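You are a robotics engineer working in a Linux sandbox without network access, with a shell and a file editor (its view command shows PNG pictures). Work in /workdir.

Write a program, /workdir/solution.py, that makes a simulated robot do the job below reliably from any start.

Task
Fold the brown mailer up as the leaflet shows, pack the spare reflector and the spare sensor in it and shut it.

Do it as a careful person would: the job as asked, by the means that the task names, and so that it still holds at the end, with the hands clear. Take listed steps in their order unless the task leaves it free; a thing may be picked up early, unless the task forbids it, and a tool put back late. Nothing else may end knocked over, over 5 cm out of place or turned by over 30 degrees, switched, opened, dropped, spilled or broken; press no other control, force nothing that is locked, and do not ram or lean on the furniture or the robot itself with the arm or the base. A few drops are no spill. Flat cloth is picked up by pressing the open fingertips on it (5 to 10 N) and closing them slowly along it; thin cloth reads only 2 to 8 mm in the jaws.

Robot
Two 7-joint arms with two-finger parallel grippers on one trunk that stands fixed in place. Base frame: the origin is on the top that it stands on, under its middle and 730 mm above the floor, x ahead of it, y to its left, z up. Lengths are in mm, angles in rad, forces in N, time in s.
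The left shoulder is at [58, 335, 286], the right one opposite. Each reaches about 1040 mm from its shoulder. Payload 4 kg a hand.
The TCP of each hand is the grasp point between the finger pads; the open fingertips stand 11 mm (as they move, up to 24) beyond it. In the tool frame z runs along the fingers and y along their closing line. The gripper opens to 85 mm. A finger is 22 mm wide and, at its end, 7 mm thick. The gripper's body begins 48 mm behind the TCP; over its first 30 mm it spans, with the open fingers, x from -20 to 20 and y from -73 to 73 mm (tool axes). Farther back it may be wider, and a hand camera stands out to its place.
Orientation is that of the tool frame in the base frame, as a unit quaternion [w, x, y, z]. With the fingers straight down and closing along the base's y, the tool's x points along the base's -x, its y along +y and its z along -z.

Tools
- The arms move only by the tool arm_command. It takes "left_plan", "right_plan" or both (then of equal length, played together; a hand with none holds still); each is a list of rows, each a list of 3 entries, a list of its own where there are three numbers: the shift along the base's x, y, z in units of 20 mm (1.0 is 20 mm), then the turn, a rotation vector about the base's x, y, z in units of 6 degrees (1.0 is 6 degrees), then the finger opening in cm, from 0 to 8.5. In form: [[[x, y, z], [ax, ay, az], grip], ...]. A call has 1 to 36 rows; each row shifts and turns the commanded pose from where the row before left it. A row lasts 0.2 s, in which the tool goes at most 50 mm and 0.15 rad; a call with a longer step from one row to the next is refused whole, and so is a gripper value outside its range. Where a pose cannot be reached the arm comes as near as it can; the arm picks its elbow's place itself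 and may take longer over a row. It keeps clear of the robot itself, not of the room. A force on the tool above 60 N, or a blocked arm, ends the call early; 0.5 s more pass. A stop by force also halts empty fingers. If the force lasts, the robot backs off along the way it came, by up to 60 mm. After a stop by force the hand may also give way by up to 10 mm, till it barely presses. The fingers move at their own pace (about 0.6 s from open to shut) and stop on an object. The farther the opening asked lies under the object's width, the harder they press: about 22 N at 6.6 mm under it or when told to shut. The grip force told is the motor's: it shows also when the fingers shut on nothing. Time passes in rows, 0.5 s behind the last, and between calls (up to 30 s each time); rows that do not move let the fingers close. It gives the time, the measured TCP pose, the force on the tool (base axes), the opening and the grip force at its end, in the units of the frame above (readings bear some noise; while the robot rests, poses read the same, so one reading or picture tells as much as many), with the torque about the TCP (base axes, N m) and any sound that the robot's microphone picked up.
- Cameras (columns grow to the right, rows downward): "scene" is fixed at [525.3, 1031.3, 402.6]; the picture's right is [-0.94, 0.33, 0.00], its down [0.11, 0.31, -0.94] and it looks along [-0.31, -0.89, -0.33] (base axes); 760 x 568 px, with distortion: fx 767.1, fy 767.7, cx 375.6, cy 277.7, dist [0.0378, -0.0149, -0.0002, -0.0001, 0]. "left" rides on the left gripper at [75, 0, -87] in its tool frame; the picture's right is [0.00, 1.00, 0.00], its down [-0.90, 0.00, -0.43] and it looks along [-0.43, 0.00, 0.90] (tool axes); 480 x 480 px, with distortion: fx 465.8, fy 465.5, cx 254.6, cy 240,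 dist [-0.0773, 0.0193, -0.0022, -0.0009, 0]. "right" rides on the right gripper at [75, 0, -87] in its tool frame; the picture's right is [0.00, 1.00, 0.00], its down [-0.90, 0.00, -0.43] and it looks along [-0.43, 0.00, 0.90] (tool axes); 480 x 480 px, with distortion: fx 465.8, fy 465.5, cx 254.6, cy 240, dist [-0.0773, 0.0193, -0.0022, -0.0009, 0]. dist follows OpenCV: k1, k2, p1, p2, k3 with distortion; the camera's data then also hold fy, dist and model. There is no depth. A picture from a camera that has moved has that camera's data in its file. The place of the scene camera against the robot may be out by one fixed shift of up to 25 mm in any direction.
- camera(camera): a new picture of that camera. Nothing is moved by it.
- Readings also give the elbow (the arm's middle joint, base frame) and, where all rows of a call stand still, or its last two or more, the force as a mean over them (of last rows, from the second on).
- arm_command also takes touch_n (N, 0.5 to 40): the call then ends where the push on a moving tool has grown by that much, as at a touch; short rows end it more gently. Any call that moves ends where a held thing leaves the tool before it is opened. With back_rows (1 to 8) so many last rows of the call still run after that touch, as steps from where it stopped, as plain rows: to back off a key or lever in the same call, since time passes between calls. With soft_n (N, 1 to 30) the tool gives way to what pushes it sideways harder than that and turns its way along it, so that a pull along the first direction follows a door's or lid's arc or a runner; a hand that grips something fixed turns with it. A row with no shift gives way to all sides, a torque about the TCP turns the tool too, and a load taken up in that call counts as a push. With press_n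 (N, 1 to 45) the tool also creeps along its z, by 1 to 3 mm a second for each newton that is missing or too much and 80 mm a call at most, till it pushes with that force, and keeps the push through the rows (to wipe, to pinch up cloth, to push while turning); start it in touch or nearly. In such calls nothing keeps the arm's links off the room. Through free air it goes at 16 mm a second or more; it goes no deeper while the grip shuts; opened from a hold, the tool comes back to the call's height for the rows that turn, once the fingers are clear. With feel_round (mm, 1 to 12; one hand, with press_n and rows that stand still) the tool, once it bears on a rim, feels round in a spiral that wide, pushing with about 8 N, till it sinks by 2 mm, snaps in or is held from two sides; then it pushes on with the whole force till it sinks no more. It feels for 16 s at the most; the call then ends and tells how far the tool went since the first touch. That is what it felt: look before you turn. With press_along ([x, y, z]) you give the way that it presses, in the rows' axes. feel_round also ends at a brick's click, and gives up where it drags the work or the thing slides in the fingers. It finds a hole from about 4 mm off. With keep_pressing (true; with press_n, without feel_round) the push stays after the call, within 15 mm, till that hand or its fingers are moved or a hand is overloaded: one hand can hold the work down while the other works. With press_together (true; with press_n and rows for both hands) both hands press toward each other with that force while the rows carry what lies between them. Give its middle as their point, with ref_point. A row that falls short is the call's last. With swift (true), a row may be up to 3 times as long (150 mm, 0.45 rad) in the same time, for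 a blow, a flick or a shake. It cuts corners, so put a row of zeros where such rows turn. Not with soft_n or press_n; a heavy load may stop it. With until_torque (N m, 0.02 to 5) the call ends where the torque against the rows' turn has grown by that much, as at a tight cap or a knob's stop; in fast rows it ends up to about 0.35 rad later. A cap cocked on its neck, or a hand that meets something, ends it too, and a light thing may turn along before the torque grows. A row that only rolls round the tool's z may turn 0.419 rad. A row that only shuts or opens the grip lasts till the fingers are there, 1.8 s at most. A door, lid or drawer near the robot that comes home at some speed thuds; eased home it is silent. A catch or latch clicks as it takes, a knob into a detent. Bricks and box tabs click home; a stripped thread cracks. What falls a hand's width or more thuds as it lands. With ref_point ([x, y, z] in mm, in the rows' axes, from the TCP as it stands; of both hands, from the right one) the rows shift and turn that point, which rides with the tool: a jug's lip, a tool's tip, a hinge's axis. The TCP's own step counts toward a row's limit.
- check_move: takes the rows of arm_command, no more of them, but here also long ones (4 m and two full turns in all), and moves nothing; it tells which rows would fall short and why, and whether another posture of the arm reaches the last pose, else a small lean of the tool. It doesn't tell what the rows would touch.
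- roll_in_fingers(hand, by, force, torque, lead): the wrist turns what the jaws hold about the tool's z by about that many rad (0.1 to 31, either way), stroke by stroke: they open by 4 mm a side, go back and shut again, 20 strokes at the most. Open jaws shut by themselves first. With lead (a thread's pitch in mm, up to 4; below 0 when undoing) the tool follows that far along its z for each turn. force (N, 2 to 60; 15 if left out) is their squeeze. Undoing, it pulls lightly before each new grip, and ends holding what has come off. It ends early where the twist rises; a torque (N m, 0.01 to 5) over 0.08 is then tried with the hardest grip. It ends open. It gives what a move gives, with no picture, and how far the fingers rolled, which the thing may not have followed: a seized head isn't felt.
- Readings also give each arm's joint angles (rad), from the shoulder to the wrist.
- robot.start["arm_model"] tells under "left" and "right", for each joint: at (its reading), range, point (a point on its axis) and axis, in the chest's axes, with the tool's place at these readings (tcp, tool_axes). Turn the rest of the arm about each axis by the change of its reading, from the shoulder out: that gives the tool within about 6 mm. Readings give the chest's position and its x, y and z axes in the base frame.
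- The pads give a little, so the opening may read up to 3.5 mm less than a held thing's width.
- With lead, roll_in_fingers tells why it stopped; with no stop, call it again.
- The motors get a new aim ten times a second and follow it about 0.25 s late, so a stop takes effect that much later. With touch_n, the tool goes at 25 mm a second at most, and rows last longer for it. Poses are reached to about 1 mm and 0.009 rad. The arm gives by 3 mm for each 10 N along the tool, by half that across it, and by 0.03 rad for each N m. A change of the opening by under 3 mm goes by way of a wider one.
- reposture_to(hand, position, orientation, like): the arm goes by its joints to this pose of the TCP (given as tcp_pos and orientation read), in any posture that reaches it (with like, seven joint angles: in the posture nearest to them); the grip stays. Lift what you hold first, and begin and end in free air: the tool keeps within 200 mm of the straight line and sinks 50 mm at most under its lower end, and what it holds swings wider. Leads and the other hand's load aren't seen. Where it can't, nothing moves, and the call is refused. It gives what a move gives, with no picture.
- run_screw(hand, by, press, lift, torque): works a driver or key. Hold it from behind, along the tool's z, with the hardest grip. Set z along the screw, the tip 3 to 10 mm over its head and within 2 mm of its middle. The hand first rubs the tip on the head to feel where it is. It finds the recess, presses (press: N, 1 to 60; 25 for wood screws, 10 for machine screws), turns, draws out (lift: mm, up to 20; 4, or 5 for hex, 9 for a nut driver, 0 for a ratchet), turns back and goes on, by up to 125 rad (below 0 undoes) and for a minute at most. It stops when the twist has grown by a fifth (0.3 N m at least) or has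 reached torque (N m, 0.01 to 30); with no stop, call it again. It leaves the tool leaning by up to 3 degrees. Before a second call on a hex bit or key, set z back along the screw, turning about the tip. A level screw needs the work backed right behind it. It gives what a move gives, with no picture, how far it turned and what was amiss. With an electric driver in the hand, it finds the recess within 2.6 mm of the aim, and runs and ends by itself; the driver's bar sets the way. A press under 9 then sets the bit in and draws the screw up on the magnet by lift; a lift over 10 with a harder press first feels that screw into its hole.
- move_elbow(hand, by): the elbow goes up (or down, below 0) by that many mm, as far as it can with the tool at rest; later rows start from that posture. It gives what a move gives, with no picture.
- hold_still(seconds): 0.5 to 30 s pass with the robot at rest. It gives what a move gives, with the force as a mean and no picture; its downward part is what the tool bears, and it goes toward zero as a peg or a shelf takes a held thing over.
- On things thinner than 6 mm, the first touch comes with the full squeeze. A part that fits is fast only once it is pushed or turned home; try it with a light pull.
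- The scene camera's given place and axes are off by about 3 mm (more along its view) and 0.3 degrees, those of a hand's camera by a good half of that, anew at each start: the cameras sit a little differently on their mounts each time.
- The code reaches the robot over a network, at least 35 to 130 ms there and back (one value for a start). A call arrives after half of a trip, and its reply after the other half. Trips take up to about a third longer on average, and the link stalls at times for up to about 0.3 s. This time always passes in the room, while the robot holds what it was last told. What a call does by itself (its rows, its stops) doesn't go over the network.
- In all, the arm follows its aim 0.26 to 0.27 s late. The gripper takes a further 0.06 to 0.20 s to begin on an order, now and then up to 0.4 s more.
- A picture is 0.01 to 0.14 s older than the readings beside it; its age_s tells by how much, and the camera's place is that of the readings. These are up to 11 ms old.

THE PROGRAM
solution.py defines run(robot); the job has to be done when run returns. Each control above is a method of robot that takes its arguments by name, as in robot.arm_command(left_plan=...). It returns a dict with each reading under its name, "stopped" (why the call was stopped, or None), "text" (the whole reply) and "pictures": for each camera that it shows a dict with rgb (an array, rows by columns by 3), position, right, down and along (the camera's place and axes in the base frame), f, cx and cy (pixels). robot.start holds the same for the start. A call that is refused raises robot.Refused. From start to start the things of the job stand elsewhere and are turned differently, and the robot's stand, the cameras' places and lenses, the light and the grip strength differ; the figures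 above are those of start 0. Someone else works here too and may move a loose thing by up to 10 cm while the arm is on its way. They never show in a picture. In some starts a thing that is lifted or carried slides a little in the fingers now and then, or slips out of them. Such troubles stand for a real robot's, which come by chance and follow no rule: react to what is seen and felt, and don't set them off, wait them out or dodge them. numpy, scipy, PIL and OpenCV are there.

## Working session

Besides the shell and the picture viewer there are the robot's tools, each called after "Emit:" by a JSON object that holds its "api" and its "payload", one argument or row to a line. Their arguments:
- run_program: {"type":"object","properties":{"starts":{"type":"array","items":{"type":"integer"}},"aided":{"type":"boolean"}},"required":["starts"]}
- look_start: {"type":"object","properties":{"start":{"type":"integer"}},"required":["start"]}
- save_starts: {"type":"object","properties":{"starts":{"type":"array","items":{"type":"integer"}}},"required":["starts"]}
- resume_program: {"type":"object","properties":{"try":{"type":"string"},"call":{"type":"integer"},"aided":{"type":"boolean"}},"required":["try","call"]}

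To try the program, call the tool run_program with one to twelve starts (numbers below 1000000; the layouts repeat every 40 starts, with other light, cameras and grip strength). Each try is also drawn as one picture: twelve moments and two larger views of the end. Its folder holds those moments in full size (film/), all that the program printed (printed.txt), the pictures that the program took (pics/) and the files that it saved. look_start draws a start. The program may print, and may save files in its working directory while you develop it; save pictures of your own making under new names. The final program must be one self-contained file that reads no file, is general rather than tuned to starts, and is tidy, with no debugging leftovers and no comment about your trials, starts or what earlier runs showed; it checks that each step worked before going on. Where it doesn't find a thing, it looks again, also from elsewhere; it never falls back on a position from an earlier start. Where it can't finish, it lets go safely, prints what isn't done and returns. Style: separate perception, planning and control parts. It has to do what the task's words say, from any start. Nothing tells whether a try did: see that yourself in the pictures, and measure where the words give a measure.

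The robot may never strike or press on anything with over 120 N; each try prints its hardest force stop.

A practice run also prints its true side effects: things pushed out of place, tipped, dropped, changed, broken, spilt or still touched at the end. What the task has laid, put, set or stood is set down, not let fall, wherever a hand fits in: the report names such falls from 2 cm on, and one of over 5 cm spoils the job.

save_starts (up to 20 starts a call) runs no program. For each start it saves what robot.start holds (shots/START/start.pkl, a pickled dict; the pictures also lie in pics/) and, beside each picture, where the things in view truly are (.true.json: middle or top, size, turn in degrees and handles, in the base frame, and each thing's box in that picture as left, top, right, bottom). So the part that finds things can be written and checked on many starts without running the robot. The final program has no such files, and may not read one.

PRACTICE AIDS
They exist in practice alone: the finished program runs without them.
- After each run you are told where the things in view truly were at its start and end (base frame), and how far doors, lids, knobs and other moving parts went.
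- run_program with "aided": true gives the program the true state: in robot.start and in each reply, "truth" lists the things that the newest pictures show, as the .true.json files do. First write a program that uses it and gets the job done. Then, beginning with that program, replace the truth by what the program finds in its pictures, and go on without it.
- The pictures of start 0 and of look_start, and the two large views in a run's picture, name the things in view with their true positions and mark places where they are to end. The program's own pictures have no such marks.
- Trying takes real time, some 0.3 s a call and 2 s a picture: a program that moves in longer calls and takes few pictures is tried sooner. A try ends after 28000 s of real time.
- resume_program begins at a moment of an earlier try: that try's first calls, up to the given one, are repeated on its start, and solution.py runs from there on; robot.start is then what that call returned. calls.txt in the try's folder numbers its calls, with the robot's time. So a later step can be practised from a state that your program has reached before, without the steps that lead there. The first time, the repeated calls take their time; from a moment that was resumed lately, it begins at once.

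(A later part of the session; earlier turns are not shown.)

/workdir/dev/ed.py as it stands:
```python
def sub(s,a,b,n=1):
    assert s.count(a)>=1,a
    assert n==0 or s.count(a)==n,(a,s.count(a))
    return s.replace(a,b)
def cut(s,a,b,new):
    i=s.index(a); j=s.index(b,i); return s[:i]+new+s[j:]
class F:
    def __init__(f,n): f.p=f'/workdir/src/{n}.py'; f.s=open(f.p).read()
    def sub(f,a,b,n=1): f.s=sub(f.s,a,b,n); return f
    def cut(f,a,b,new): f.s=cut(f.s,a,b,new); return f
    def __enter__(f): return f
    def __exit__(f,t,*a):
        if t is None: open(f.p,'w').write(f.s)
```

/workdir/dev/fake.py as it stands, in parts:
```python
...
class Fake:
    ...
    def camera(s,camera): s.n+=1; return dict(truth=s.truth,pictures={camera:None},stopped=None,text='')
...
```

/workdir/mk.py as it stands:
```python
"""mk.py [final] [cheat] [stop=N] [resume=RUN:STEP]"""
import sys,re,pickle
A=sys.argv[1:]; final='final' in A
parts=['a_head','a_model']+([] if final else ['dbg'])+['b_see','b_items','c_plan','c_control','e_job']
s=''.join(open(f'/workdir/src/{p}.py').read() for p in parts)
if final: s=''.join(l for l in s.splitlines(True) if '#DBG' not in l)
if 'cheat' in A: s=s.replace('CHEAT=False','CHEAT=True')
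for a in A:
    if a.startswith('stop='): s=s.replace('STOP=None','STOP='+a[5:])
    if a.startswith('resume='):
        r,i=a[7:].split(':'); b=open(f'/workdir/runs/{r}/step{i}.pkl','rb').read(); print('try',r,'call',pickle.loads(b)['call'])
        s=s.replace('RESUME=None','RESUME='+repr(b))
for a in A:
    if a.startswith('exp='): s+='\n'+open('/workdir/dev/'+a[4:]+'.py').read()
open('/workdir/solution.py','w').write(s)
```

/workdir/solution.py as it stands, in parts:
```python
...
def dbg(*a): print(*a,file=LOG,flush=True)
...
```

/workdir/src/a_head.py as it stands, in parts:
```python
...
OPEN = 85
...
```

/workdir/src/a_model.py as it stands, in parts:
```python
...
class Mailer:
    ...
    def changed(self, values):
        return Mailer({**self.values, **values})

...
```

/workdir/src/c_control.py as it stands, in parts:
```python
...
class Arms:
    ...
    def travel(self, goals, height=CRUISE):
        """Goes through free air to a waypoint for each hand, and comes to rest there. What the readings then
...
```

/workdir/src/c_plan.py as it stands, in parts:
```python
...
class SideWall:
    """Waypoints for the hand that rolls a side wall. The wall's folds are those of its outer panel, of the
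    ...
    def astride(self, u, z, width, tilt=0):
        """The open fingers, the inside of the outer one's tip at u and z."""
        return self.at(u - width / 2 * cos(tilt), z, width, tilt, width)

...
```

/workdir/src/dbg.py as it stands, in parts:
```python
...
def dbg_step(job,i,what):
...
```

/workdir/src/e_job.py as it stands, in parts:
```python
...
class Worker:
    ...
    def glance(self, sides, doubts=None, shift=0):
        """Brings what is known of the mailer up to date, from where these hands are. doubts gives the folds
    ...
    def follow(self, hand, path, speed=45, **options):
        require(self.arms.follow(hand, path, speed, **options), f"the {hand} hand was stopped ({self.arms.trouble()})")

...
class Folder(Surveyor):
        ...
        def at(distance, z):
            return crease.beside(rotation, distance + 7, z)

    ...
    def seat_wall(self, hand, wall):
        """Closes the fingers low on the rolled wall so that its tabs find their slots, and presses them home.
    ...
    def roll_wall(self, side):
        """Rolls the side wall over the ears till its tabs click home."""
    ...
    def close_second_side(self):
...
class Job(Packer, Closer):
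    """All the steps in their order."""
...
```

Emit:
{"api": "run_program", "payload": {
  "starts": [14,10],
  "aided": true
}}

```text
start 14: the program ran to its end; ended at 561 s after 229 calls; force stops 0; side effects: none; picture: runs/060_start14/film.png
truly, at the start (base frame, mm): brown mailer middle [279.0, 33.0, 2.0], turned 102.0 degrees; spare reflector middle [207.0, 354.0, 9.0], turned 82.0 degrees; brown mailer inside top [275.0, 32.0, 3.0], turned 102.0 degrees; spare sensor middle [159.0, -261.0, 11.0], turned 146.0 degrees; brown mailer left front ear middle [401.0, -79.0, 2.0], turned to -0.0 degrees (shut 90.0, open 0.0); brown mailer right front ear middle [346.0, 185.0, 2.0], turned to -0.0 degrees (shut 90.0, open 0.0); brown mailer left wall top middle [315.0, -138.0, 2.0], turned to 0.0 degrees (shut 90.0, open 0.0); brown mailer left outer wall middle [307.0, -104.0, 2.0], turned to 0.0 degrees (shut 90.0, open 0.0); brown mailer left inner wall middle [321.0, -172.0, 2.0], turned to 0.0 degrees (shut 90.0, open 0.0); brown mailer front wall middle [375.0, 53.0, 2.0], turned to 0.0 degrees (shut 90.0, open 0.0); brown mailer right outer wall middle [251.0, 170.0, 2.0], turned to 0.0 degrees (shut 90.0, open 0.0); brown mailer right wall top middle [244.0, 204.0, 2.0], turned to 0.0 degrees (shut 90.0, open 0.0); brown mailer right inner wall middle [237.0, 238.0, 2.0], turned to 0.0 degrees (shut 90.0, open 0.0); brown mailer left back ear middle [212.0, -118.0, 2.0], turned to 0.0 degrees (shut 90.0, open 0.0); brown mailer right back ear middle [157.0, 146.0, 2.0], turned to 0.0 degrees (shut 90.0, open 0.0); brown mailer back wall middle [183.0, 13.0, 2.0], turned to -0.0 degrees (shut 90.0, open 0.0)
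truly, at the end (base frame, mm): brown mailer middle [292.0, -5.0, 2.0], turned 86.0 degrees; spare reflector middle [207.0, 354.0, 9.0], turned 82.0 degrees; brown mailer inside top [288.0, -5.0, 3.0], turned 86.0 degrees; spare sensor middle [187.0, -313.0, 11.0], turned 148.0 degrees; brown mailer right inner wall middle [302.0, 118.0, 70.0], turned to 73.0 degrees (shut 90.0, open 0.0); brown mailer right wall top middle [304.0, 144.0, 53.0], turned to 29.9 degrees (shut 90.0, open 0.0); brown mailer right front ear middle [339.0, 98.0, 33.0], turned to 85.9 degrees (shut 90.0, open 0.0); brown mailer left front ear middle [322.0, -115.0, 33.0], turned to 86.3 degrees (shut 90.0, open 0.0); brown mailer right outer wall middle [302.0, 123.0, 25.0], turned to 48.9 degrees (shut 90.0, open 0.0); brown mailer front wall middle [360.0, -11.0, 33.0], turned to 86.9 degrees (shut 90.0, open 0.0); brown mailer left back ear middle [218.0, -105.0, 44.0], turned to 89.5 degrees (shut 90.0, open 0.0); brown mailer right back ear middle [234.0, 105.0, 44.0], turned to 89.2 degrees (shut 90.0, open 0.0); brown mailer left inner wall middle [277.0, -210.0, 18.0], turned to 29.8 degrees (shut 90.0, open 0.0); brown mailer left lid wing middle [126.0, -113.0, 94.0], turned to 0.1 degrees (shut 90.0, open 0.0); brown mailer left outer wall middle [282.0, -145.0, 2.0], turned to 0.4 degrees (shut 90.0, open 0.0); brown mailer right lid wing middle [144.0, 127.0, 94.0], turned to -0.7 degrees (shut 90.0, open 0.0)
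truly, parts that move: brown mailer left front ear turns from 90 (shut) to 0 (open) degrees: -0 at the start, -78.9 to 169.4 on the way, 86.3 at the end; brown mailer right front ear turns from 90 (shut) to 0 (open) degrees: -0 at the start, -78.9 to 169.6 on the way, 85.9 at the end; brown mailer left wall top turns from 90 (shut) to 0 (open) degrees: 0 at the start, 0 to 11.5 on the way, 0.7 at the end; brown mailer left outer wall turns from 90 (shut) to 0 (open) degrees: 0 at the start, -0.1 to 1.4 on the way, 0.4 at the end; brown mailer left inner wall turns from 90 (shut) to 0 (open) degrees: 0 at the start, 0 to 66.1 on the way, 29.8 at the end; brown mailer front wall turns from 90 (shut) to 0 (open) degrees: 0 at the start, 0 to 161.9 on the way, 86.9 at the end; brown mailer right outer wall turns from 90 (shut) to 0 (open) degrees: 0 at the start, -0.1 to 90.5 on the way, 48.9 at the end; brown mailer right wall top turns from 90 (shut) to 0 (open) degrees: 0 at the start, 0 to 59.6 on the way, 29.9 at the end
close first side: the side wall does not click home
close first side: the half-rolled side wall is in the way of the back ear
close first side: the half-rolled side wall is in the way of the back ear
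close first side: the half-rolled side wall is in the way of the back ear
Not done: the back wall and the first side wall, and all that comes after it.

start 10: the program ran to its end; ended at 590 s after 246 calls; force stops 0; side effects: mailer flap is still touched; picture: runs/060_start10/film.png
truly, at the start (base frame, mm): brown mailer middle [227.0, -67.0, 2.0], turned 85.0 degrees; spare reflector middle [82.0, 166.0, 9.0], turned 148.0 degrees; brown mailer inside top [223.0, -67.0, 3.0], turned 85.0 degrees; spare sensor middle [171.0, -426.0, 11.0], turned 168.0 degrees; brown mailer front wall middle [324.0, -76.0, 2.0], turned to 0.0 degrees (shut 90.0, open 0.0); brown mailer left front ear middle [311.0, -210.0, 2.0], turned to -0.0 degrees (shut 90.0, open 0.0); brown mailer right front ear middle [335.0, 58.0, 2.0], turned to -0.0 degrees (shut 90.0, open 0.0); brown mailer left inner wall middle [208.0, -276.0, 2.0], turned to 0.0 degrees (shut 90.0, open 0.0); brown mailer left wall top middle [211.0, -242.0, 2.0], turned to 0.0 degrees (shut 90.0, open 0.0); brown mailer left outer wall middle [214.0, -207.0, 2.0], turned to 0.0 degrees (shut 90.0, open 0.0); lid middle [230.0, -810.0, 22.0], turned -90.0 degrees
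truly, at the end (base frame, mm): brown mailer middle [291.0, -7.0, 17.0], turned 85.0 degrees; spare reflector middle [262.0, 321.0, 9.0], turned 180.0 degrees; brown mailer inside top [287.0, -7.0, 18.0], turned 85.0 degrees; spare sensor middle [171.0, -426.0, 11.0], turned 168.0 degrees; brown mailer right inner wall middle [286.0, 118.0, 83.0], turned to 73.6 degrees (shut 90.0, open 0.0); brown mailer right front ear middle [330.0, 97.0, 57.0], turned to 85.0 degrees (shut 90.0, open 0.0); brown mailer left front ear middle [311.0, -116.0, 57.0], turned to 86.1 degrees (shut 90.0, open 0.0); brown mailer right wall top middle [292.0, 144.0, 66.0], turned to 29.7 degrees (shut 90.0, open 0.0); brown mailer front wall middle [350.0, -12.0, 63.0], turned to 86.9 degrees (shut 90.0, open 0.0); brown mailer right outer wall middle [297.0, 122.0, 40.0], turned to 48.0 degrees (shut 90.0, open 0.0); brown mailer left inner wall middle [269.0, -211.0, 34.0], turned to 29.6 degrees (shut 90.0, open 0.0); brown mailer left outer wall middle [279.0, -147.0, 17.0], turned to 0.5 degrees (shut 90.0, open 0.0); brown mailer left wall top middle [275.0, -182.0, 18.0], turned to 0.7 degrees (shut 90.0, open 0.0); brown mailer right back ear middle [224.0, 104.0, 43.0], turned to 89.3 degrees (shut 90.0, open 0.0); brown mailer left back ear middle [206.0, -105.0, 43.0], turned to 89.5 degrees (shut 90.0, open 0.0); brown mailer left lid wing middle [104.0, -112.0, 67.0], turned to 0.1 degrees (shut 90.0, open 0.0)
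truly, parts that move: brown mailer front wall turns from 90 (shut) to 0 (open) degrees: 0 at the start, 0 to 161.9 on the way, 86.9 at the end; brown mailer left front ear turns from 90 (shut) to 0 (open) degrees: -0 at the start, -78.9 to 167.5 on the way, 86.1 at the end; brown mailer right front ear turns from 90 (shut) to 0 (open) degrees: -0 at the start, -78.9 to 166.9 on the way, 85 at the end; brown mailer left inner wall turns from 90 (shut) to 0 (open) degrees: 0 at the start, 0 to 65.8 on the way, 29.6 at the end; brown mailer left wall top turns from 90 (shut) to 0 (open) degrees: 0 at the start, 0 to 12 on the way, 0.7 at the end; brown mailer left outer wall turns from 90 (shut) to 0 (open) degrees: 0 at the start, -0.1 to 1.5 on the way, 0.5 at the end; brown mailer left back ear turns from 90 (shut) to 0 (open) degrees: 0 at the start, 0 to 172 on the way, 89.5 at the end; brown mailer right inner wall turns from 90 (shut) to 0 (open) degrees: 0 at the start, 0 to 138.1 on the way, 73.6 at the end
close first side: the side wall does not click home
close first side: the half-rolled side wall is in the way of the back ear
close first side: the half-rolled side wall is in the way of the back ear
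close first side: the half-rolled side wall is in the way of the back ear
Not done: the back wall and the first side wall, and all that comes after it.
```

```bash
cd /workdir && for s in 14 10; do grep -E "_over:|bend_wall|seat_wall|roll_wall|FAIL|STEP [78]" runs/060_start$s/log.txt | grep -v "held thing" | cut -c1-130 | awk '/seat_wall/{n++; if(n%3&&!/heard/)next} {print}' | head -64; echo; done
```

```text
#129 _over:1780 l 257,257,28 g0 sw-108 | 
#130 _over:1781 l 259,79,112 F-1,0,2 g0 sw-106 | x=277 yaw=92 rfe=90 rO=90 rT=10 rI=58 
#131 _over:1783 l 259,89,87 F-1,0,4 g0 sw-107 | rO=80 rT=12 rI=110 
#132 _over:1784 l 259,161,111 g49 sw-100 | rfe=87 rO=57 rT=2 rI=65 
#133 _over:1786 l 258,97,76 g49 sw-107 | rfe=90 rO=90 rT=9 rI=108 
#136 seat_wall:1590 l 259,93,33 F2,5,5 g40 sw-108 | rT=13 
#139 seat_wall:1590 l 258,104,35 g16 sw-111 | rT=46 rI=126 lbe=88 
#142 seat_wall:1593 l 259,105,34 g25 sw-108 | rT=49 
#145 seat_wall:1597 l 278,106,84 g0 sw-107 | rfe=85 rO=30 rT=32 rI=94 
#148 seat_wall:1597 l 317,105,84 g0 sw-111 | rO=22 rT=30 rI=94 
#151 seat_wall:1597 l 253,105,85 F0,-1,4 g0 sw-104 | rO=25 rT=31 rI=95 
#153 roll_wall:1618 l 368,152,250 g85 sw-102 | 
SEEN#154 roll_wall:1618 mis=0.000 284.2,-1.9,88.6 rO=37 rT=33 rI=72 OFF F:74/88
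#155 bend_wall_again:1574 l 264,191,58 g0 sw-128 | rO=38 
#156 bend_wall_again:1575 l 265,127,81 g0 sw-114 | rfe=89 rO=87 
#157 bend_wall_again:1577 l 266,99,91 e2,-2,8 F-2,-5,22 g0 sw-133 | rO=84 rT=53 rI=80 
#158 bend_wall_again:1578 l 266,170,127 g0 sw-127 | y=-1 rO=49 rT=30 
#159 bend_wall_again:1579 l 262,125,47 g85 sw-137 | rfe=87 
#160 bend_wall_again:1581 l 261,72,82 g85 sw-108 | x=284 rfe=89 rO=88 tilt1 
#161 bend_wall_again:1583 l 261,79,84 g74 sw-105 | y=-3 
#162 bend_wall_again:1583 l 262,84,85 g65 sw-105 | 
#163 bend_wall_again:1583 l 263,89,86 g54 sw-106 | 
#164 bend_wall_again:1583 l 264,95,87 g46 sw-105 | rO=86 
#165 bend_wall_again:1583 l 263,87,79 g44 sw-133 | rI=84 
#167 seat_wall:1590 l 264,89,40 g40 sw-132 | rO=88 rT=39 rI=111 
#170 seat_wall:1590 l 265,96,33 g22 sw-138 | rT=43 rI=124 
#173 seat_wall:1592 l 267,101,37 e3,-1,3 F1,3,4 g11 sw-140 | tilt1 
#176 seat_wall:1596 l 282,102,92 g0 sw-130 | rO=36 rI=91 
#179 seat_wall:1596 l 324,102,92 g0 sw-137 | x=290 y=-5 yaw=86 rI=88 lbe=94 
#182 seat_wall:1596 l 258,103,94 g0 sw-129 | x=288 rO=45 rI=86 
#185 roll_wall:1618 l 374,145,250 g85 sw-122 | 
SEEN#186 roll_wall:1618 mis=0.000 287.5,-3.8,86.9 rO=45 rT=30 rI=78 OFF F:74/87
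#187 bend_wall_again:1574 l 275,191,55 g0 sw-145 | 
#188 bend_wall_again:1575 l 272,125,81 g0 sw-130 | rfe=89 rO=88 
#189 bend_wall_again:1577 l 272,100,91 e2,0,9 F-2,3,21 g0 sw-152 | rfe=95 rO=54 rI=86 
#190 bend_wall_again:1578 l 275,168,126 g0 sw-143 | rO=51 rI=79 
#191 bend_wall_again:1579 l 268,123,47 g85 sw-151 | rfe=86 
#192 bend_wall_again:1581 l 265,70,83 g85 sw-120 | rfe=89 rO=88 
#193 bend_wall_again:1583 l 267,76,85 g74 sw-122 | 
#194 bend_wall_again:1583 l 269,82,86 g65 sw-124 | 
#195 bend_wall_again:1583 l 270,87,87 g54 sw-121 | 
#196 bend_wall_again:1583 l 270,92,88 F1,2,-1 g46 sw-128 | y=-7 
#197 bend_wall_again:1583 l 270,84,79 g44 sw-150 | rI=81 
#198 seat_wall:1590 l 270,85,52 g44 sw-150 | rT=39 rI=102 
#201 seat_wall:1590 l 270,92,32 g28 sw-151 | rI=120 
#204 seat_wall:1591 l 271,101,34 g9 sw-153 | rT=57 rI=122 
#207 seat_wall:1594 l 290,101,104 g0 sw-149 | rfe=87 rO=52 rT=33 rI=79 
#210 seat_wall:1600 l 289,100,104 g0 sw-148 | rfe=85 rO=50 rI=79 
#213 seat_wall:1600 l 329,98,104 g0 sw-149 | rI=79 
#216 seat_wall:1600 l 263,102,104 g0 sw-144 | rI=79 
#217 roll_wall:1618 l 382,144,250 g85 sw-134 | 
SEEN#218 roll_wall:1618 mis=0.000 289.5,-5.2,85.7 rO=48 rT=32 rI=78 OFF F:71/87 lbe:87/94
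FAILED close_first_side the side wall does not click home
FAILED close_first_side the half-rolled side wall is in the way of the back ear
FAILED close_first_side the half-rolled side wall is in the way of the back ear
FAILED close_first_side the half-rolled side wall is in the way of the back ear

#143 _over:1780 l 256,256,29 g0 sw-104 | 
#144 _over:1781 l 258,78,112 F1,0,3 g0 sw-99 | rfe=90 rO=90 rT=10 rI=59 
#145 _over:1783 l 258,86,87 F1,0,4 g0 sw-102 | rO=81 rT=12 rI=108 
#146 _over:1784 l 258,159,112 g50 sw-97 | rfe=86 rO=58 rT=2 rI=65 
#147 _over:1786 l 257,95,76 F-1,1,2 g50 sw-106 | rfe=90 rO=90 rT=10 rI=107 
#151 seat_wall:1590 l 258,91,33 e1,0,3 F0,4,5 g40 sw-106 | rT=11 
#155 seat_wall:1590 l 258,103,35 g16 sw-104 | 
#158 seat_wall:1593 l 259,105,33 g24 sw-104 | rT=48 rI=123 
#161 seat_wall:1597 l 277,103,92 e1,-1,8 F-2,0,21 g0 sw-103 | rT=31 
#164 seat_wall:1597 l 316,104,84 g0 sw-109 | rO=25 rT=32 rI=101 
#167 seat_wall:1597 l 252,104,91 e0,0,7 F-1,0,16 g0 sw-99 | rI=91 
#169 roll_wall:1618 l 367,150,251 g85 sw-97 | 
SEEN#170 roll_wall:1618 mis=0.000 286.0,-4.3,87.7 rO=42 rT=33 rI=75 OFF F:72/87
#171 bend_wall_again:1574 l 271,190,57 g0 sw-122 | y=-3 
#172 bend_wall_again:1575 l 268,124,80 g0 sw-113 | rfe=89 rO=88 
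#173 bend_wall_again:1577 l 268,96,90 e1,-3,7 F-3,-6,20 g0 sw-133 | rO=86 rT=55 rI=84 
#174 bend_wall_again:1578 l 270,167,126 g0 sw-125 | rO=50 rT=30 rI=79 
#175 bend_wall_again:1579 l 265,124,48 g85 sw-136 | rfe=86 
#176 bend_wall_again:1581 l 263,70,82 g85 sw-106 | rfe=90 rO=89 tilt1 
#177 bend_wall_again:1583 l 264,76,85 g74 sw-103 | 
#178 bend_wall_again:1583 l 265,82,85 g64 sw-104 | 
#179 bend_wall_again:1583 l 265,88,86 g55 sw-107 | 
#180 bend_wall_again:1583 l 266,92,86 g46 sw-103 | 
#181 bend_wall_again:1583 l 266,85,79 g44 sw-125 | rI=82 
#183 seat_wall:1590 l 267,87,40 g40 sw-132 | rT=39 rI=110 
#186 seat_wall:1590 l 268,96,33 g19 sw-131 | rT=44 rI=126 
#189 seat_wall:1592 l 269,99,37 F1,6,4 g10 sw-139 | x=287 rT=60 rI=120 tilt1 
#192 seat_wall:1596 l 286,101,93 g0 sw-128 | rI=86 
#195 seat_wall:1596 l 326,99,93 g0 sw-132 | rO=49 rI=87 
#198 seat_wall:1596 l 261,100,94 g0 sw-125 | rI=86 
#201 roll_wall:1618 l 377,144,249 g85 sw-118 | 
SEEN#202 roll_wall:1618 mis=0.000 288.1,-5.4,86.8 rO=48 rT=33 rI=75 OFF F:71/87 lbe:87/93
#203 bend_wall_again:1574 l 277,191,56 g0 sw-141 | 
#204 bend_wall_again:1575 l 273,123,80 g0 sw-126 | rfe=90 rO=89 
#205 bend_wall_again:1577 l 272,98,91 e1,-1,9 F-3,2,20 g0 sw-150 | rO=56 rI=86 
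#206 bend_wall_again:1578 l 275,164,126 g0 sw-142 | rO=51 rI=79 
#207 bend_wall_again:1579 l 268,121,48 g85 sw-150 | rfe=85 
#208 bend_wall_again:1581 l 266,68,82 g85 sw-120 | rfe=90 rO=90 
#209 bend_wall_again:1583 l 268,73,84 g74 sw-124 | 
#210 bend_wall_again:1583 l 269,80,86 F1,1,-2 g64 sw-121 | 
#211 bend_wall_again:1583 l 269,85,87 g54 sw-117 | 
#212 bend_wall_again:1583 l 270,89,87 g47 sw-121 | x=289 
#213 bend_wall_again:1583 l 270,83,80 g44 sw-147 | y=-7 yaw=85 lbe=95 
#214 seat_wall:1590 l 270,83,52 g44 sw-142 | rT=38 rI=100 
#218 seat_wall:1590 l 270,90,32 g30 sw-148 | rI=119 
#221 seat_wall:1591 l 271,100,34 g10 sw-150 | rT=57 rI=122 
#224 seat_wall:1594 l 289,99,104 g0 sw-145 | rfe=86 rO=52 rT=32 rI=79 
#227 seat_wall:1600 l 289,99,104 g0 sw-141 | rfe=85 rO=50 rI=79 
#230 seat_wall:1600 l 330,96,104 g0 sw-143 | rI=79 
#233 seat_wall:1600 l 266,101,103 g0 sw-140 | rI=79 
#234 roll_wall:1618 l 380,139,250 g85 sw-128 | 
SEEN#235 roll_wall:1618 mis=0.000 291.2,-9.2,84.6 rO=46 rT=37 rI=72 OFF F:72/87 rI:72/79 lbe:87/95
FAILED close_first_side the side wall does not click home
FAILED close_first_side the half-rolled side wall is in the way of the back ear
FAILED close_first_side the half-rolled side wall is in the way of the back ear
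FAILED close_first_side the half-rolled side wall is in the way of the back ear
```

```bash
cd /workdir && cat > dev/x_again2.py <<'EOF'
def _again(self, hand, wall):
    T=-22
    self.arms.travel({hand: wall.at(185, 30, tilt=T)})
    self.follow(hand, [wall.at(*place, tilt=T) for place in ((162, 30), (146, 40), (131, 48), (118, 54))], 6)
    for u, z, tilt in ((117, 61, T), (115, 66.5, T), (110, 66.5, T), (107, 63, T), (105, 59, T), (104, 56, T), (104, 55, -12)):
        self.follow(hand, [wall.at(u, z, tilt=tilt)], 2, spin=3)
    self.follow(hand, [wall.at(*place) for place in ((108, 68), (130, 72), (170, 100))], 6)
    self.follow(hand, [wall.astride(168, 100, OPEN)] * 2 + [wall.astride(168, 34, OPEN)], 12)
    raising = ((155, 34, OPEN, 0), (141, 42, OPEN, -6), (126, 50, OPEN, -12), (110, 55, OPEN, -18))
    self.follow(hand, [wall.astride(*state) for state in raising], 6)
    for width, tilt in ((74, -18), (64, -18), (54, -18), (46, -18), (44, 0)):
        self.follow(hand, [wall.astride(110, 55, width, tilt)], 5, spin=4)
def run(robot):
    job = Job(robot)
    aim, grip = job.arms.aim, job.arms.grip
    dbg_step(job, 0, '')
    job.arms.aim, job.arms.grip = aim, {'left':85,'right':0}
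    NCALL[0] = 153
    job.mailer = job.mailer.changed({("outer", 1): 42, ("top", 1): 32, ("inner", 1): 75, 'back': 88, 'front': 87, 'x':284,'y':-2,'yaw':89})
    job.glance([1], {(n, 1): job.mailer[n, 1] for n in ("outer", "top", "inner")}, 8)
    wall=SideWall(job.mailer,1)
    _again(job,'left',wall)
    print(job.seat_wall('left',wall))
EOF
python3 mk.py resume=060_start14:6 exp=x_again2
```

```text
try 060_start14 call 96
```

Emit:
{"api": "resume_program", "payload": {
  "try": "060_start14",
  "call": 153,
  "aided": true
}}

```text
start 14: the program ran to its end; ended at 469 s after 37 calls; force stops 0; side effects: mailer flap is still touched; mailer left back ear is still touched; picture: runs/061_start14/film.png
truly, at the start (base frame, mm): brown mailer middle [279.0, 33.0, 2.0], turned 102.0 degrees; spare reflector middle [207.0, 354.0, 9.0], turned 82.0 degrees; brown mailer inside top [275.0, 32.0, 3.0], turned 102.0 degrees; spare sensor middle [159.0, -261.0, 11.0], turned 146.0 degrees; brown mailer left front ear middle [401.0, -79.0, 2.0], turned to -0.0 degrees (shut 90.0, open 0.0); brown mailer right front ear middle [346.0, 185.0, 2.0], turned to -0.0 degrees (shut 90.0, open 0.0); brown mailer left wall top middle [315.0, -138.0, 2.0], turned to 0.0 degrees (shut 90.0, open 0.0); brown mailer left outer wall middle [307.0, -104.0, 2.0], turned to 0.0 degrees (shut 90.0, open 0.0); brown mailer left inner wall middle [321.0, -172.0, 2.0], turned to 0.0 degrees (shut 90.0, open 0.0); brown mailer front wall middle [375.0, 53.0, 2.0], turned to 0.0 degrees (shut 90.0, open 0.0); brown mailer right outer wall middle [251.0, 170.0, 2.0], turned to 0.0 degrees (shut 90.0, open 0.0); brown mailer right wall top middle [244.0,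 204.0, 2.0], turned to 0.0 degrees (shut 90.0, open 0.0); brown mailer right inner wall middle [237.0, 238.0, 2.0], turned to 0.0 degrees (shut 90.0, open 0.0); brown mailer left back ear middle [212.0, -118.0, 2.0], turned to 0.0 degrees (shut 90.0, open 0.0); brown mailer right back ear middle [157.0, 146.0, 2.0], turned to 0.0 degrees (shut 90.0, open 0.0); brown mailer back wall middle [183.0, 13.0, 2.0], turned to -0.0 degrees (shut 90.0, open 0.0)
truly, at the end (base frame, mm): brown mailer middle [287.0, -4.0, 2.0], turned 87.0 degrees; spare reflector middle [207.0, 354.0, 9.0], turned 82.0 degrees; brown mailer inside top [283.0, -4.0, 3.0], turned 87.0 degrees; spare sensor middle [187.0, -313.0, 11.0], turned 148.0 degrees; brown mailer left back ear middle [244.0, -105.0, 32.0], turned to 93.1 degrees (shut 90.0, open 0.0); brown mailer right lid wing middle [224.0, 120.0, 131.0], turned to -1.2 degrees (shut 90.0, open 0.0); brown mailer right inner wall middle [293.0, 117.0, 67.0], turned to 79.1 degrees (shut 90.0, open 0.0); brown mailer left outer wall middle [279.0, -144.0, 2.0], turned to 0.6 degrees (shut 90.0, open 0.0); brown mailer left front ear middle [319.0, -113.0, 33.0], turned to 85.9 degrees (shut 90.0, open 0.0); brown mailer right back ear middle [256.0, 103.0, 32.0], turned to 89.1 degrees (shut 90.0, open 0.0); brown mailer right wall top middle [295.0, 145.0, 53.0], turned to 32.0 degrees (shut 90.0, open 0.0); brown mailer left wall top middle [277.0, -179.0, 2.0], turned to 0.8 degrees (shut 90.0, open 0.0); brown mailer right outer wall middle [294.0, 125.0, 26.0], turned to 49.3 degrees (shut 90.0, open 0.0); brown mailer right front ear middle [331.0, 101.0, 33.0], turned to 84.4 degrees (shut 90.0, open 0.0); brown mailer left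 lid wing middle [212.0, -121.0, 131.0], turned to 0.2 degrees (shut 90.0, open 0.0); brown mailer left inner wall middle [276.0, -209.0, 18.0], turned to 29.5 degrees (shut 90.0, open 0.0)
truly, parts that move: brown mailer left front ear turns from 90 (shut) to 0 (open) degrees: -0 at the start, -78.8 to 168.5 on the way, 85.9 at the end; brown mailer right front ear turns from 90 (shut) to 0 (open) degrees: -0 at the start, -78.8 to 169 on the way, 84.4 at the end; brown mailer left wall top turns from 90 (shut) to 0 (open) degrees: 0 at the start, 0 to 11.7 on the way, 0.8 at the end; brown mailer left outer wall turns from 90 (shut) to 0 (open) degrees: 0 at the start, -0.1 to 1.5 on the way, 0.6 at the end; brown mailer left inner wall turns from 90 (shut) to 0 (open) degrees: 0 at the start, 0 to 65.4 on the way, 29.5 at the end; brown mailer front wall turns from 90 (shut) to 0 (open) degrees: 0 at the start, 0 to 162 on the way, 87.5 at the end; brown mailer right outer wall turns from 90 (shut) to 0 (open) degrees: 0 at the start, -0.1 to 90.9 on the way, 49.3 at the end; brown mailer right wall top turns from 90 (shut) to 0 (open) degrees: 0 at the start, 0 to 59.5 on the way, 32 at the end
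False
```

```bash
cd /workdir && cut -c1-150 runs/061_start14/log.txt
```

```text
SEEN#154 run:1798 mis=0.000 282.8,-3.1,87.9 rO=36 rT=30 rI=75 OFF x:283/285
#155 _again:1781 l 264,189,58 e-3,-2,1 g0 sw-129 | x=285 y=-3 yaw=88 F=88 B=90 rfe=85 rbe=88 rO=37 rT=28 rI=76 lfe=86 lbe=92 lI=30 
#156 _again:1782 l 264,125,81 g0 sw-112 | rfe=89 rO=88 
#157 _again:1784 l 263,124,87 g0 sw-110 | 
#158 _again:1784 l 265,123,93 g0 sw-109 | rO=86 
#159 _again:1784 l 264,117,93 g0 sw-109 | rO=90 
#160 _again:1784 l 264,115,92 F0,4,7 g0 sw-111 | rbe=90 rT=38 
#161 _again:1784 l 264,113,91 e1,2,5 F-2,7,16 g0 sw-108 | rfe=92 rbe=94 rT=50 
#162 _again:1784 l 264,113,90 e1,2,8 F-1,10,22 g0 sw-108 | rfe=99 rbe=104 rT=55 
#163 _again:1784 l 265,108,92 e1,2,10 F-2,8,28 g0 sw-113 | y=-5 rT=58 rI=72 
#164 _again:1785 l 267,168,127 g0 sw-122 | rbe=89 rO=52 rT=30 
#165 _again:1786 l 260,123,47 g85 sw-132 | rfe=87 
#166 _again:1788 l 260,71,83 g85 sw-101 | rfe=89 rO=88 
#167 _again:1790 l 260,77,85 g74 sw-103 | 
#168 _again:1790 l 261,82,86 g65 sw-104 | 
#169 _again:1790 l 262,88,86 g54 sw-107 | 
#170 _again:1790 l 263,92,87 g46 sw-107 | 
#171 _again:1790 l 263,86,80 g44 sw-130 | rI=83 lbe=94 
#172 seat_wall:1590 l 264,86,51 g44 sw-134 | rT=38 rI=103 
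#173 seat_wall:1590 l 264,88,40 g40 sw-137 | x=287 yaw=86 rI=112 
#174 seat_wall:1590 l 264,88,30 g41 sw-132 | rO=90 
#175 seat_wall:1590 l 263,91,31 g31 sw-132 | rT=40 rI=120 
#176 seat_wall:1590 l 264,96,33 g20 sw-134 | rT=43 rI=126 
#177 seat_wall:1590 l 264,100,34 F0,2,0 g14 sw-132 | rT=52 rI=123 
#178 seat_wall:1591 l 264,102,34 F-3,0,1 g9 sw-133 | rT=57 
#179 seat_wall:1592 l 265,100,37 F0,2,4 g11 sw-140 | rT=60 rI=120 tilt1 
#180 seat_wall:1593 l 265,101,33 g24 sw-131 | rT=51 
#181 seat_wall:1594 l 281,100,103 g0 sw-127 | rfe=87 rO=52 rT=32 rI=79 
#182 seat_wall:1596 l 281,100,93 g0 sw-126 | rI=86 
#183 seat_wall:1597 l 281,99,91 e0,-2,7 F-4,0,19 g0 sw-130 | rfe=88 
#184 seat_wall:1600 l 283,101,104 g0 sw-129 | rfe=87 rI=79 
#185 seat_wall:1596 l 323,99,94 g0 sw-132 | rI=85 
#186 seat_wall:1597 l 323,98,91 e1,-2,7 F-2,0,18 g0 sw-133 | rI=88 
#187 seat_wall:1600 l 322,99,104 g0 sw-137 | rO=50 rI=79 
#188 seat_wall:1596 l 257,100,94 g0 sw-127 | rI=86 
#189 seat_wall:1597 l 258,100,91 e1,-2,7 F-2,2,21 g0 sw-129 | rI=87 
#190 seat_wall:1600 l 257,101,103 g0 sw-126 | rfe=84 rI=79 
```

```bash
cd /workdir && python3 - <<'EOF'
s=open('dev/x_again2.py').read()
a=s.index("    for u, z, tilt in"); b=s.index("def run")
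s=s[:a]+'''    for u, z, tilt in ((117, 61, T), (115, 66.5, T), (110, 66.5, T), (108, 64, T), (107, 63, -10), (105, 62, 0), (104, 59, 0), (104, 56, 0), (104,53,0)):
        self.follow(hand, [wall.at(u, z, tilt=tilt)], 2, spin=3)
        dbg({k[13:]:(t['centre'],t.get('now')) for k,t in TRUTH.items() if k.startswith('brown mailer right') and 'wing' not in k})
    for c in ('scene','right','left'): self.arms.robot.camera(camera=c)
'''+s[b:].replace("    print(job.seat_wall('left',wall))\n","")
open('dev/x_again2.py','w').write(s)
EOF
python3 mk.py resume=060_start14:6 exp=x_again2
```

```text
try 060_start14 call 96
```

Emit:
{"api": "resume_program", "payload": {
  "try": "060_start14",
  "call": 153,
  "aided": true
}}

```text
start 14: the program ran to its end; ended at 426 s after 15 calls; force stops 0; side effects: mailer left back ear is still touched; mailer right roll is still touched; picture: runs/062_start14/film.png
truly, at the start (base frame, mm): brown mailer middle [279.0, 33.0, 2.0], turned 102.0 degrees; spare reflector middle [207.0, 354.0, 9.0], turned 82.0 degrees; brown mailer inside top [275.0, 32.0, 3.0], turned 102.0 degrees; spare sensor middle [159.0, -261.0, 11.0], turned 146.0 degrees; brown mailer left front ear middle [401.0, -79.0, 2.0], turned to -0.0 degrees (shut 90.0, open 0.0); brown mailer right front ear middle [346.0, 185.0, 2.0], turned to -0.0 degrees (shut 90.0, open 0.0); brown mailer left wall top middle [315.0, -138.0, 2.0], turned to 0.0 degrees (shut 90.0, open 0.0); brown mailer left outer wall middle [307.0, -104.0, 2.0], turned to 0.0 degrees (shut 90.0, open 0.0); brown mailer left inner wall middle [321.0, -172.0, 2.0], turned to 0.0 degrees (shut 90.0, open 0.0); brown mailer front wall middle [375.0, 53.0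, 2.0], turned to 0.0 degrees (shut 90.0, open 0.0); brown mailer right outer wall middle [251.0, 170.0, 2.0], turned to 0.0 degrees (shut 90.0, open 0.0); brown mailer right wall top middle [244.0, 204.0, 2.0], turned to 0.0 degrees (shut 90.0, open 0.0); brown mailer right inner wall middle [237.0, 238.0, 2.0], turned to 0.0 degrees (shut 90.0, open 0.0); brown mailer left back ear middle [212.0, -118.0, 2.0], turned to 0.0 degrees (shut 90.0, open 0.0); brown mailer right back ear middle [157.0, 146.0, 2.0], turned to 0.0 degrees (shut 90.0, open 0.0); brown mailer back wall middle [183.0, 13.0, 2.0], turned to -0.0 degrees (shut 90.0, open 0.0)
truly, at the end (base frame, mm): brown mailer middle [285.0, -4.0, 2.0], turned 88.0 degrees; spare reflector middle [207.0, 354.0, 9.0], turned 82.0 degrees; spare sensor middle [187.0, -313.0, 11.0], turned 148.0 degrees; brown mailer left back ear middle [244.0, -106.0, 32.0], turned to 92.4 degrees (shut 90.0, open 0.0); brown mailer right wall top middle [289.0, 100.0, 65.0], turned to 87.5 degrees (shut 90.0, open 0.0); brown mailer left outer wall middle [279.0, -144.0, 2.0], turned to 0.4 degrees (shut 90.0, open 0.0); brown mailer right lid wing middle [222.0, 119.0, 131.0], turned to -1.3 degrees (shut 90.0, open 0.0); brown mailer left front ear middle [319.0, -112.0, 34.0], turned to 85.9 degrees (shut 90.0, open 0.0); brown mailer right inner wall middle [289.0, 88.0, 35.0], turned to 75.5 degrees (shut 90.0, open 0.0); brown mailer right outer wall middle [289.0, 104.0, 33.0], turned to 90.4 degrees (shut 90.0, open 0.0); brown mailer left wall top middle [278.0, -178.0, 2.0], turned to 0.8 degrees (shut 90.0, open 0.0); brown mailer left lid wing middle [213.0, -122.0, 131.0], turned to 0.2 degrees (shut 90.0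, open 0.0); brown mailer left inner wall middle [277.0, -208.0, 18.0], turned to 29.5 degrees (shut 90.0, open 0.0); brown mailer back wall middle [219.0, -1.0, 33.0], turned to 90.1 degrees (shut 90.0, open 0.0); brown mailer lid middle [217.0, -1.0, 129.0], turned to -1.3 degrees (shut 90.0, open 0.0); brown mailer front wall middle [354.0, -7.0, 33.0], turned to 86.3 degrees (shut 90.0, open 0.0)
truly, parts that move: brown mailer left front ear turns from 90 (shut) to 0 (open) degrees: -0 at the start, -0 to 86 on the way, 85.9 at the end; brown mailer right front ear turns from 90 (shut) to 0 (open) degrees: -0 at the start, -0 to 90.1 on the way, 90.1 at the end; brown mailer left wall top turns from 90 (shut) to 0 (open) degrees: 0 at the start, 0 to 0.8 on the way, 0.8 at the end; brown mailer left outer wall turns from 90 (shut) to 0 (open) degrees: 0 at the start, 0 to 0.4 on the way, 0.4 at the end; brown mailer left inner wall turns from 90 (shut) to 0 (open) degrees: 0 at the start, 0 to 29.5 on the way, 29.5 at the end; brown mailer front wall turns from 90 (shut) to 0 (open) degrees: 0 at the start, 0 to 87.5 on the way, 86.3 at the end; brown mailer right outer wall turns from 90 (shut) to 0 (open) degrees: 0 at the start, 0 to 90.4 on the way, 90.4 at the end; brown mailer right wall top turns from 90 (shut) to 0 (open) degrees: 0 at the start, 0 to 87.5 on the way, 87.5 at the end
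```

```bash
cd /workdir && cut -c1-300 runs/062_start14/log.txt; ls runs/062_start14/pics
```

```text
SEEN#154 run:1794 mis=0.000 282.8,-3.1,87.9 rO=35 rT=30 rI=75 OFF x:283/285
#155 _again:1781 l 265,189,58 g0 sw-130 | x=285 y=-3 yaw=88 F=88 B=90 rfe=85 rbe=88 rO=37 rT=28 rI=76 lfe=86 lbe=92 lI=30 
#156 _again:1782 l 264,125,80 g0 sw-110 | rfe=89 rO=88 
#157 _again:1784 l 264,124,88 g0 sw-111 | 
{'right inner wall': ([288.0, 75.0, 66.0], 75.6), 'right back ear': ([253.0, 103.0, 33.0], 89.4), 'right wall top': ([290.0, 107.0, 69.0], 28.1), 'right outer wall': ([290.0, 106.0, 34.0], 86.5), 'right front ear': ([328.0, 100.0, 35.0], 89.2)}
#158 _again:1784 l 264,123,93 g0 sw-108 | rO=86 
{'right inner wall': ([288.0, 76.0, 66.0], 75.6), 'right back ear': ([253.0, 103.0, 32.0], 89.4), 'right wall top': ([290.0, 108.0, 68.0], 28.1), 'right outer wall': ([290.0, 107.0, 33.0], 85.7), 'right front ear': ([328.0, 100.0, 34.0], 89.1)}
#159 _again:1784 l 264,117,94 g0 sw-110 | rO=90 
{'right inner wall': ([288.0, 72.0, 63.0], 75.6), 'right back ear': ([253.0, 103.0, 32.0], 89.6), 'right wall top': ([289.0, 103.0, 68.0], 28.1), 'right outer wall': ([289.0, 105.0, 33.0], 89.5), 'right front ear': ([328.0, 100.0, 34.0], 89.5)}
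#160 _again:1784 l 263,115,93 F-1,3,5 g0 sw-108 | rbe=90 rT=32 
{'right inner wall': ([288.0, 71.0, 60.0], 75.6), 'right back ear': ([253.0, 103.0, 32.0], 90.0), 'right wall top': ([289.0, 102.0, 68.0], 32.5), 'right outer wall': ([289.0, 104.0, 33.0], 90.4), 'right front ear': ([328.0, 100.0, 34.0], 90.0)}
#161 _again:1784 l 264,109,94 e0,1,4 F-1,2,11 g0 sw-117 | rT=43 
{'right inner wall': ([288.0, 72.0, 55.0], 75.6), 'right back ear': ([253.0, 103.0, 32.0], 90.0), 'right wall top': ([289.0, 102.0, 67.0], 42.6), 'right outer wall': ([289.0, 104.0, 33.0], 90.4), 'right front ear': ([328.0, 100.0, 34.0], 90.0)}
#162 _again:1784 l 264,104,94 e0,1,5 F-2,4,17 g0 sw-133 | rT=56 
{'right inner wall': ([288.0, 75.0, 48.0], 75.6), 'right back ear': ([253.0, 103.0, 32.0], 90.0), 'right wall top': ([289.0, 101.0, 67.0], 55.6), 'right outer wall': ([289.0, 104.0, 33.0], 90.4), 'right front ear': ([328.0, 100.0, 34.0], 90.1)}
#163 _again:1784 l 263,104,93 e0,2,8 F-2,5,20 g0 sw-133 | rT=65 
{'right inner wall': ([288.0, 78.0, 43.0], 75.6), 'right back ear': ([253.0, 103.0, 32.0], 90.1), 'right wall top': ([289.0, 101.0, 66.0], 65.3), 'right outer wall': ([289.0, 104.0, 33.0], 90.4), 'right front ear': ([328.0, 99.0, 34.0], 90.1)}
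#164 _again:1784 l 263,103,92 e0,2,9 F-2,4,24 g0 sw-133 | rT=81 
{'right inner wall': ([289.0, 85.0, 37.0], 75.6), 'right back ear': ([253.0, 103.0, 32.0], 90.1), 'right wall top': ([289.0, 100.0, 65.0], 81.0), 'right outer wall': ([289.0, 104.0, 33.0], 90.4), 'right front ear': ([328.0, 99.0, 34.0], 90.1)}
#165 _again:1784 l 263,103,91 e0,1,12 F-3,4,30 g0 sw-135 | rT=88 
{'right inner wall': ([289.0, 88.0, 35.0], 75.6), 'right back ear': ([253.0, 102.0, 32.0], 90.1), 'right wall top': ([289.0, 100.0, 65.0], 87.5), 'right outer wall': ([289.0, 104.0, 33.0], 90.4), 'right front ear': ([328.0, 99.0, 34.0], 90.1)}
193_left.json
193_left.png
206_scene.json
206_scene.png
207_right.json
207_right.png
208_left.json
208_left.png
```

```bash
cd /workdir && cat > /tmp/e4.py <<'EOF'
import sys; sys.path.insert(0,'dev')
from ed import F
with F('e_job') as f:
    f.cut('        over_strip = ((117, 62, -22)','        self.follow(hand, [wall.at(u, z, tilt=tilt)','''        over_strip = ((117, 61, -22), (115, 66.5, -22), (110, 66.5, -22), (108, 64, -22), (106, 63, -10), (104, 62, 0),
                      (103, 54, 0))
''')
EOF
python3 /tmp/e4.py; python3 - <<'EOF'
s=open('/workdir/dev/x_again2.py').read()
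s=s[s.index('def run'):].replace("    _again(job,'left',wall)\n","    job.roll_wall(1)\n    job.close_second_side()\n")
open('/workdir/dev/x_again2.py','w').write(s)
EOF
python3 mk.py resume=060_start14:6 exp=x_again2
```

```text
try 060_start14 call 96
```

Emit:
{"api": "resume_program", "payload": {
  "try": "060_start14",
  "call": 153,
  "aided": true
}}

```text
start 14: the program crashed; ended at 593 s after 97 calls; force stops 0; side effects: mailer left back ear is still touched; picture: runs/063_start14/film.png
truly, at the start (base frame, mm): brown mailer middle [279.0, 33.0, 2.0], turned 102.0 degrees; spare reflector middle [207.0, 354.0, 9.0], turned 82.0 degrees; brown mailer inside top [275.0, 32.0, 3.0], turned 102.0 degrees; spare sensor middle [159.0, -261.0, 11.0], turned 146.0 degrees; brown mailer left front ear middle [401.0, -79.0, 2.0], turned to -0.0 degrees (shut 90.0, open 0.0); brown mailer right front ear middle [346.0, 185.0, 2.0], turned to -0.0 degrees (shut 90.0, open 0.0); brown mailer left wall top middle [315.0, -138.0, 2.0], turned to 0.0 degrees (shut 90.0, open 0.0); brown mailer left outer wall middle [307.0, -104.0, 2.0], turned to 0.0 degrees (shut 90.0, open 0.0); brown mailer left inner wall middle [321.0, -172.0, 2.0], turned to 0.0 degrees (shut 90.0, open 0.0); brown mailer front wall middle [375.0, 53.0, 2.0], turned to 0.0 degrees (shut 90.0, open 0.0); brown mailer right outer wall middle [251.0, 170.0, 2.0], turned to 0.0 degrees (shut 90.0, open 0.0); brown mailer right wall top middle [244.0, 204.0, 2.0], turned to 0.0 degrees (shut 90.0, open 0.0); brown mailer right inner wall middle [237.0, 238.0, 2.0], turned to 0.0 degrees (shut 90.0, open 0.0); brown mailer left back ear middle [212.0, -118.0, 2.0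], turned to 0.0 degrees (shut 90.0, open 0.0); brown mailer right back ear middle [157.0, 146.0, 2.0], turned to 0.0 degrees (shut 90.0, open 0.0); brown mailer back wall middle [183.0, 13.0, 2.0], turned to -0.0 degrees (shut 90.0, open 0.0)
truly, at the end (base frame, mm): brown mailer middle [290.0, -7.0, 2.0], turned 85.0 degrees; spare reflector middle [207.0, 354.0, 9.0], turned 82.0 degrees; brown mailer inside top [286.0, -7.0, 3.0], turned 85.0 degrees; spare sensor middle [187.0, -313.0, 11.0], turned 148.0 degrees; brown mailer left back ear middle [244.0, -106.0, 32.0], turned to 94.9 degrees (shut 90.0, open 0.0); brown mailer left outer wall middle [278.0, -146.0, 2.0], turned to 0.7 degrees (shut 90.0, open 0.0); brown mailer left front ear middle [319.0, -117.0, 33.0], turned to 85.8 degrees (shut 90.0, open 0.0); brown mailer left wall top middle [275.0, -181.0, 2.0], turned to 0.7 degrees (shut 90.0, open 0.0); brown mailer left lid wing middle [211.0, -121.0, 131.0], turned to 0.2 degrees (shut 90.0, open 0.0); brown mailer left inner wall middle [272.0, -211.0, 18.0], turned to 29.4 degrees (shut 90.0, open 0.0); brown mailer back wall middle [223.0, -1.0, 33.0], turned to 89.9 degrees (shut 90.0, open 0.0); brown mailer front wall middle [358.0, -13.0, 33.0], turned to 86.8 degrees (shut 90.0, open 0.0); brown mailer lid middle [221.0, -1.0, 129.0], turned to -1.5 degrees (shut 90.0, open 0.0); brown mailer right lid wing middle [231.0, 119.0, 131.0], turned to -1.1 degrees (shut 90.0, open 0.0); brown mailer right inner wall middle [299.0, 109.0, 62.0], turned to 73.8 degrees (shut 90.0, open 0.0); brown mailer right back ear middle [262.0, 101.0, 32.0], turned to 89.1 degrees (shut 90.0, open 0.0)
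truly, parts that move: brown mailer left front ear turns from 90 (shut) to 0 (open) degrees: -0 at the start, -0 to 86 on the way, 85.8 at the end; brown mailer right front ear turns from 90 (shut) to 0 (open) degrees: -0 at the start, -0 to 90.4 on the way, 85.5 at the end; brown mailer left wall top turns from 90 (shut) to 0 (open) degrees: 0 at the start, 0 to 0.8 on the way, 0.7 at the end; brown mailer left outer wall turns from 90 (shut) to 0 (open) degrees: 0 at the start, 0 to 1.1 on the way, 0.7 at the end; brown mailer left inner wall turns from 90 (shut) to 0 (open) degrees: 0 at the start, 0 to 29.5 on the way, 29.4 at the end; brown mailer front wall turns from 90 (shut) to 0 (open) degrees: 0 at the start, 0 to 87.5 on the way, 86.8 at the end; brown mailer right outer wall turns from 90 (shut) to 0 (open) degrees: 0 at the start, 0 to 90.4 on the way, 51.4 at the end; brown mailer right wall top turns from 90 (shut) to 0 (open) degrees: 0 at the start, 0 to 89.7 on the way, 45.8 at the end
Traceback (most recent call last):
  File "solution.py", line 1789, in run
    job.roll_wall(1)
    ~~~~~~~~~~~~~^^^
  File "solution.py", line 1620, in roll_wall
    raise StepFailed("the side wall does not click home")
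<run_path>.StepFailed: the side wall does not click home
```

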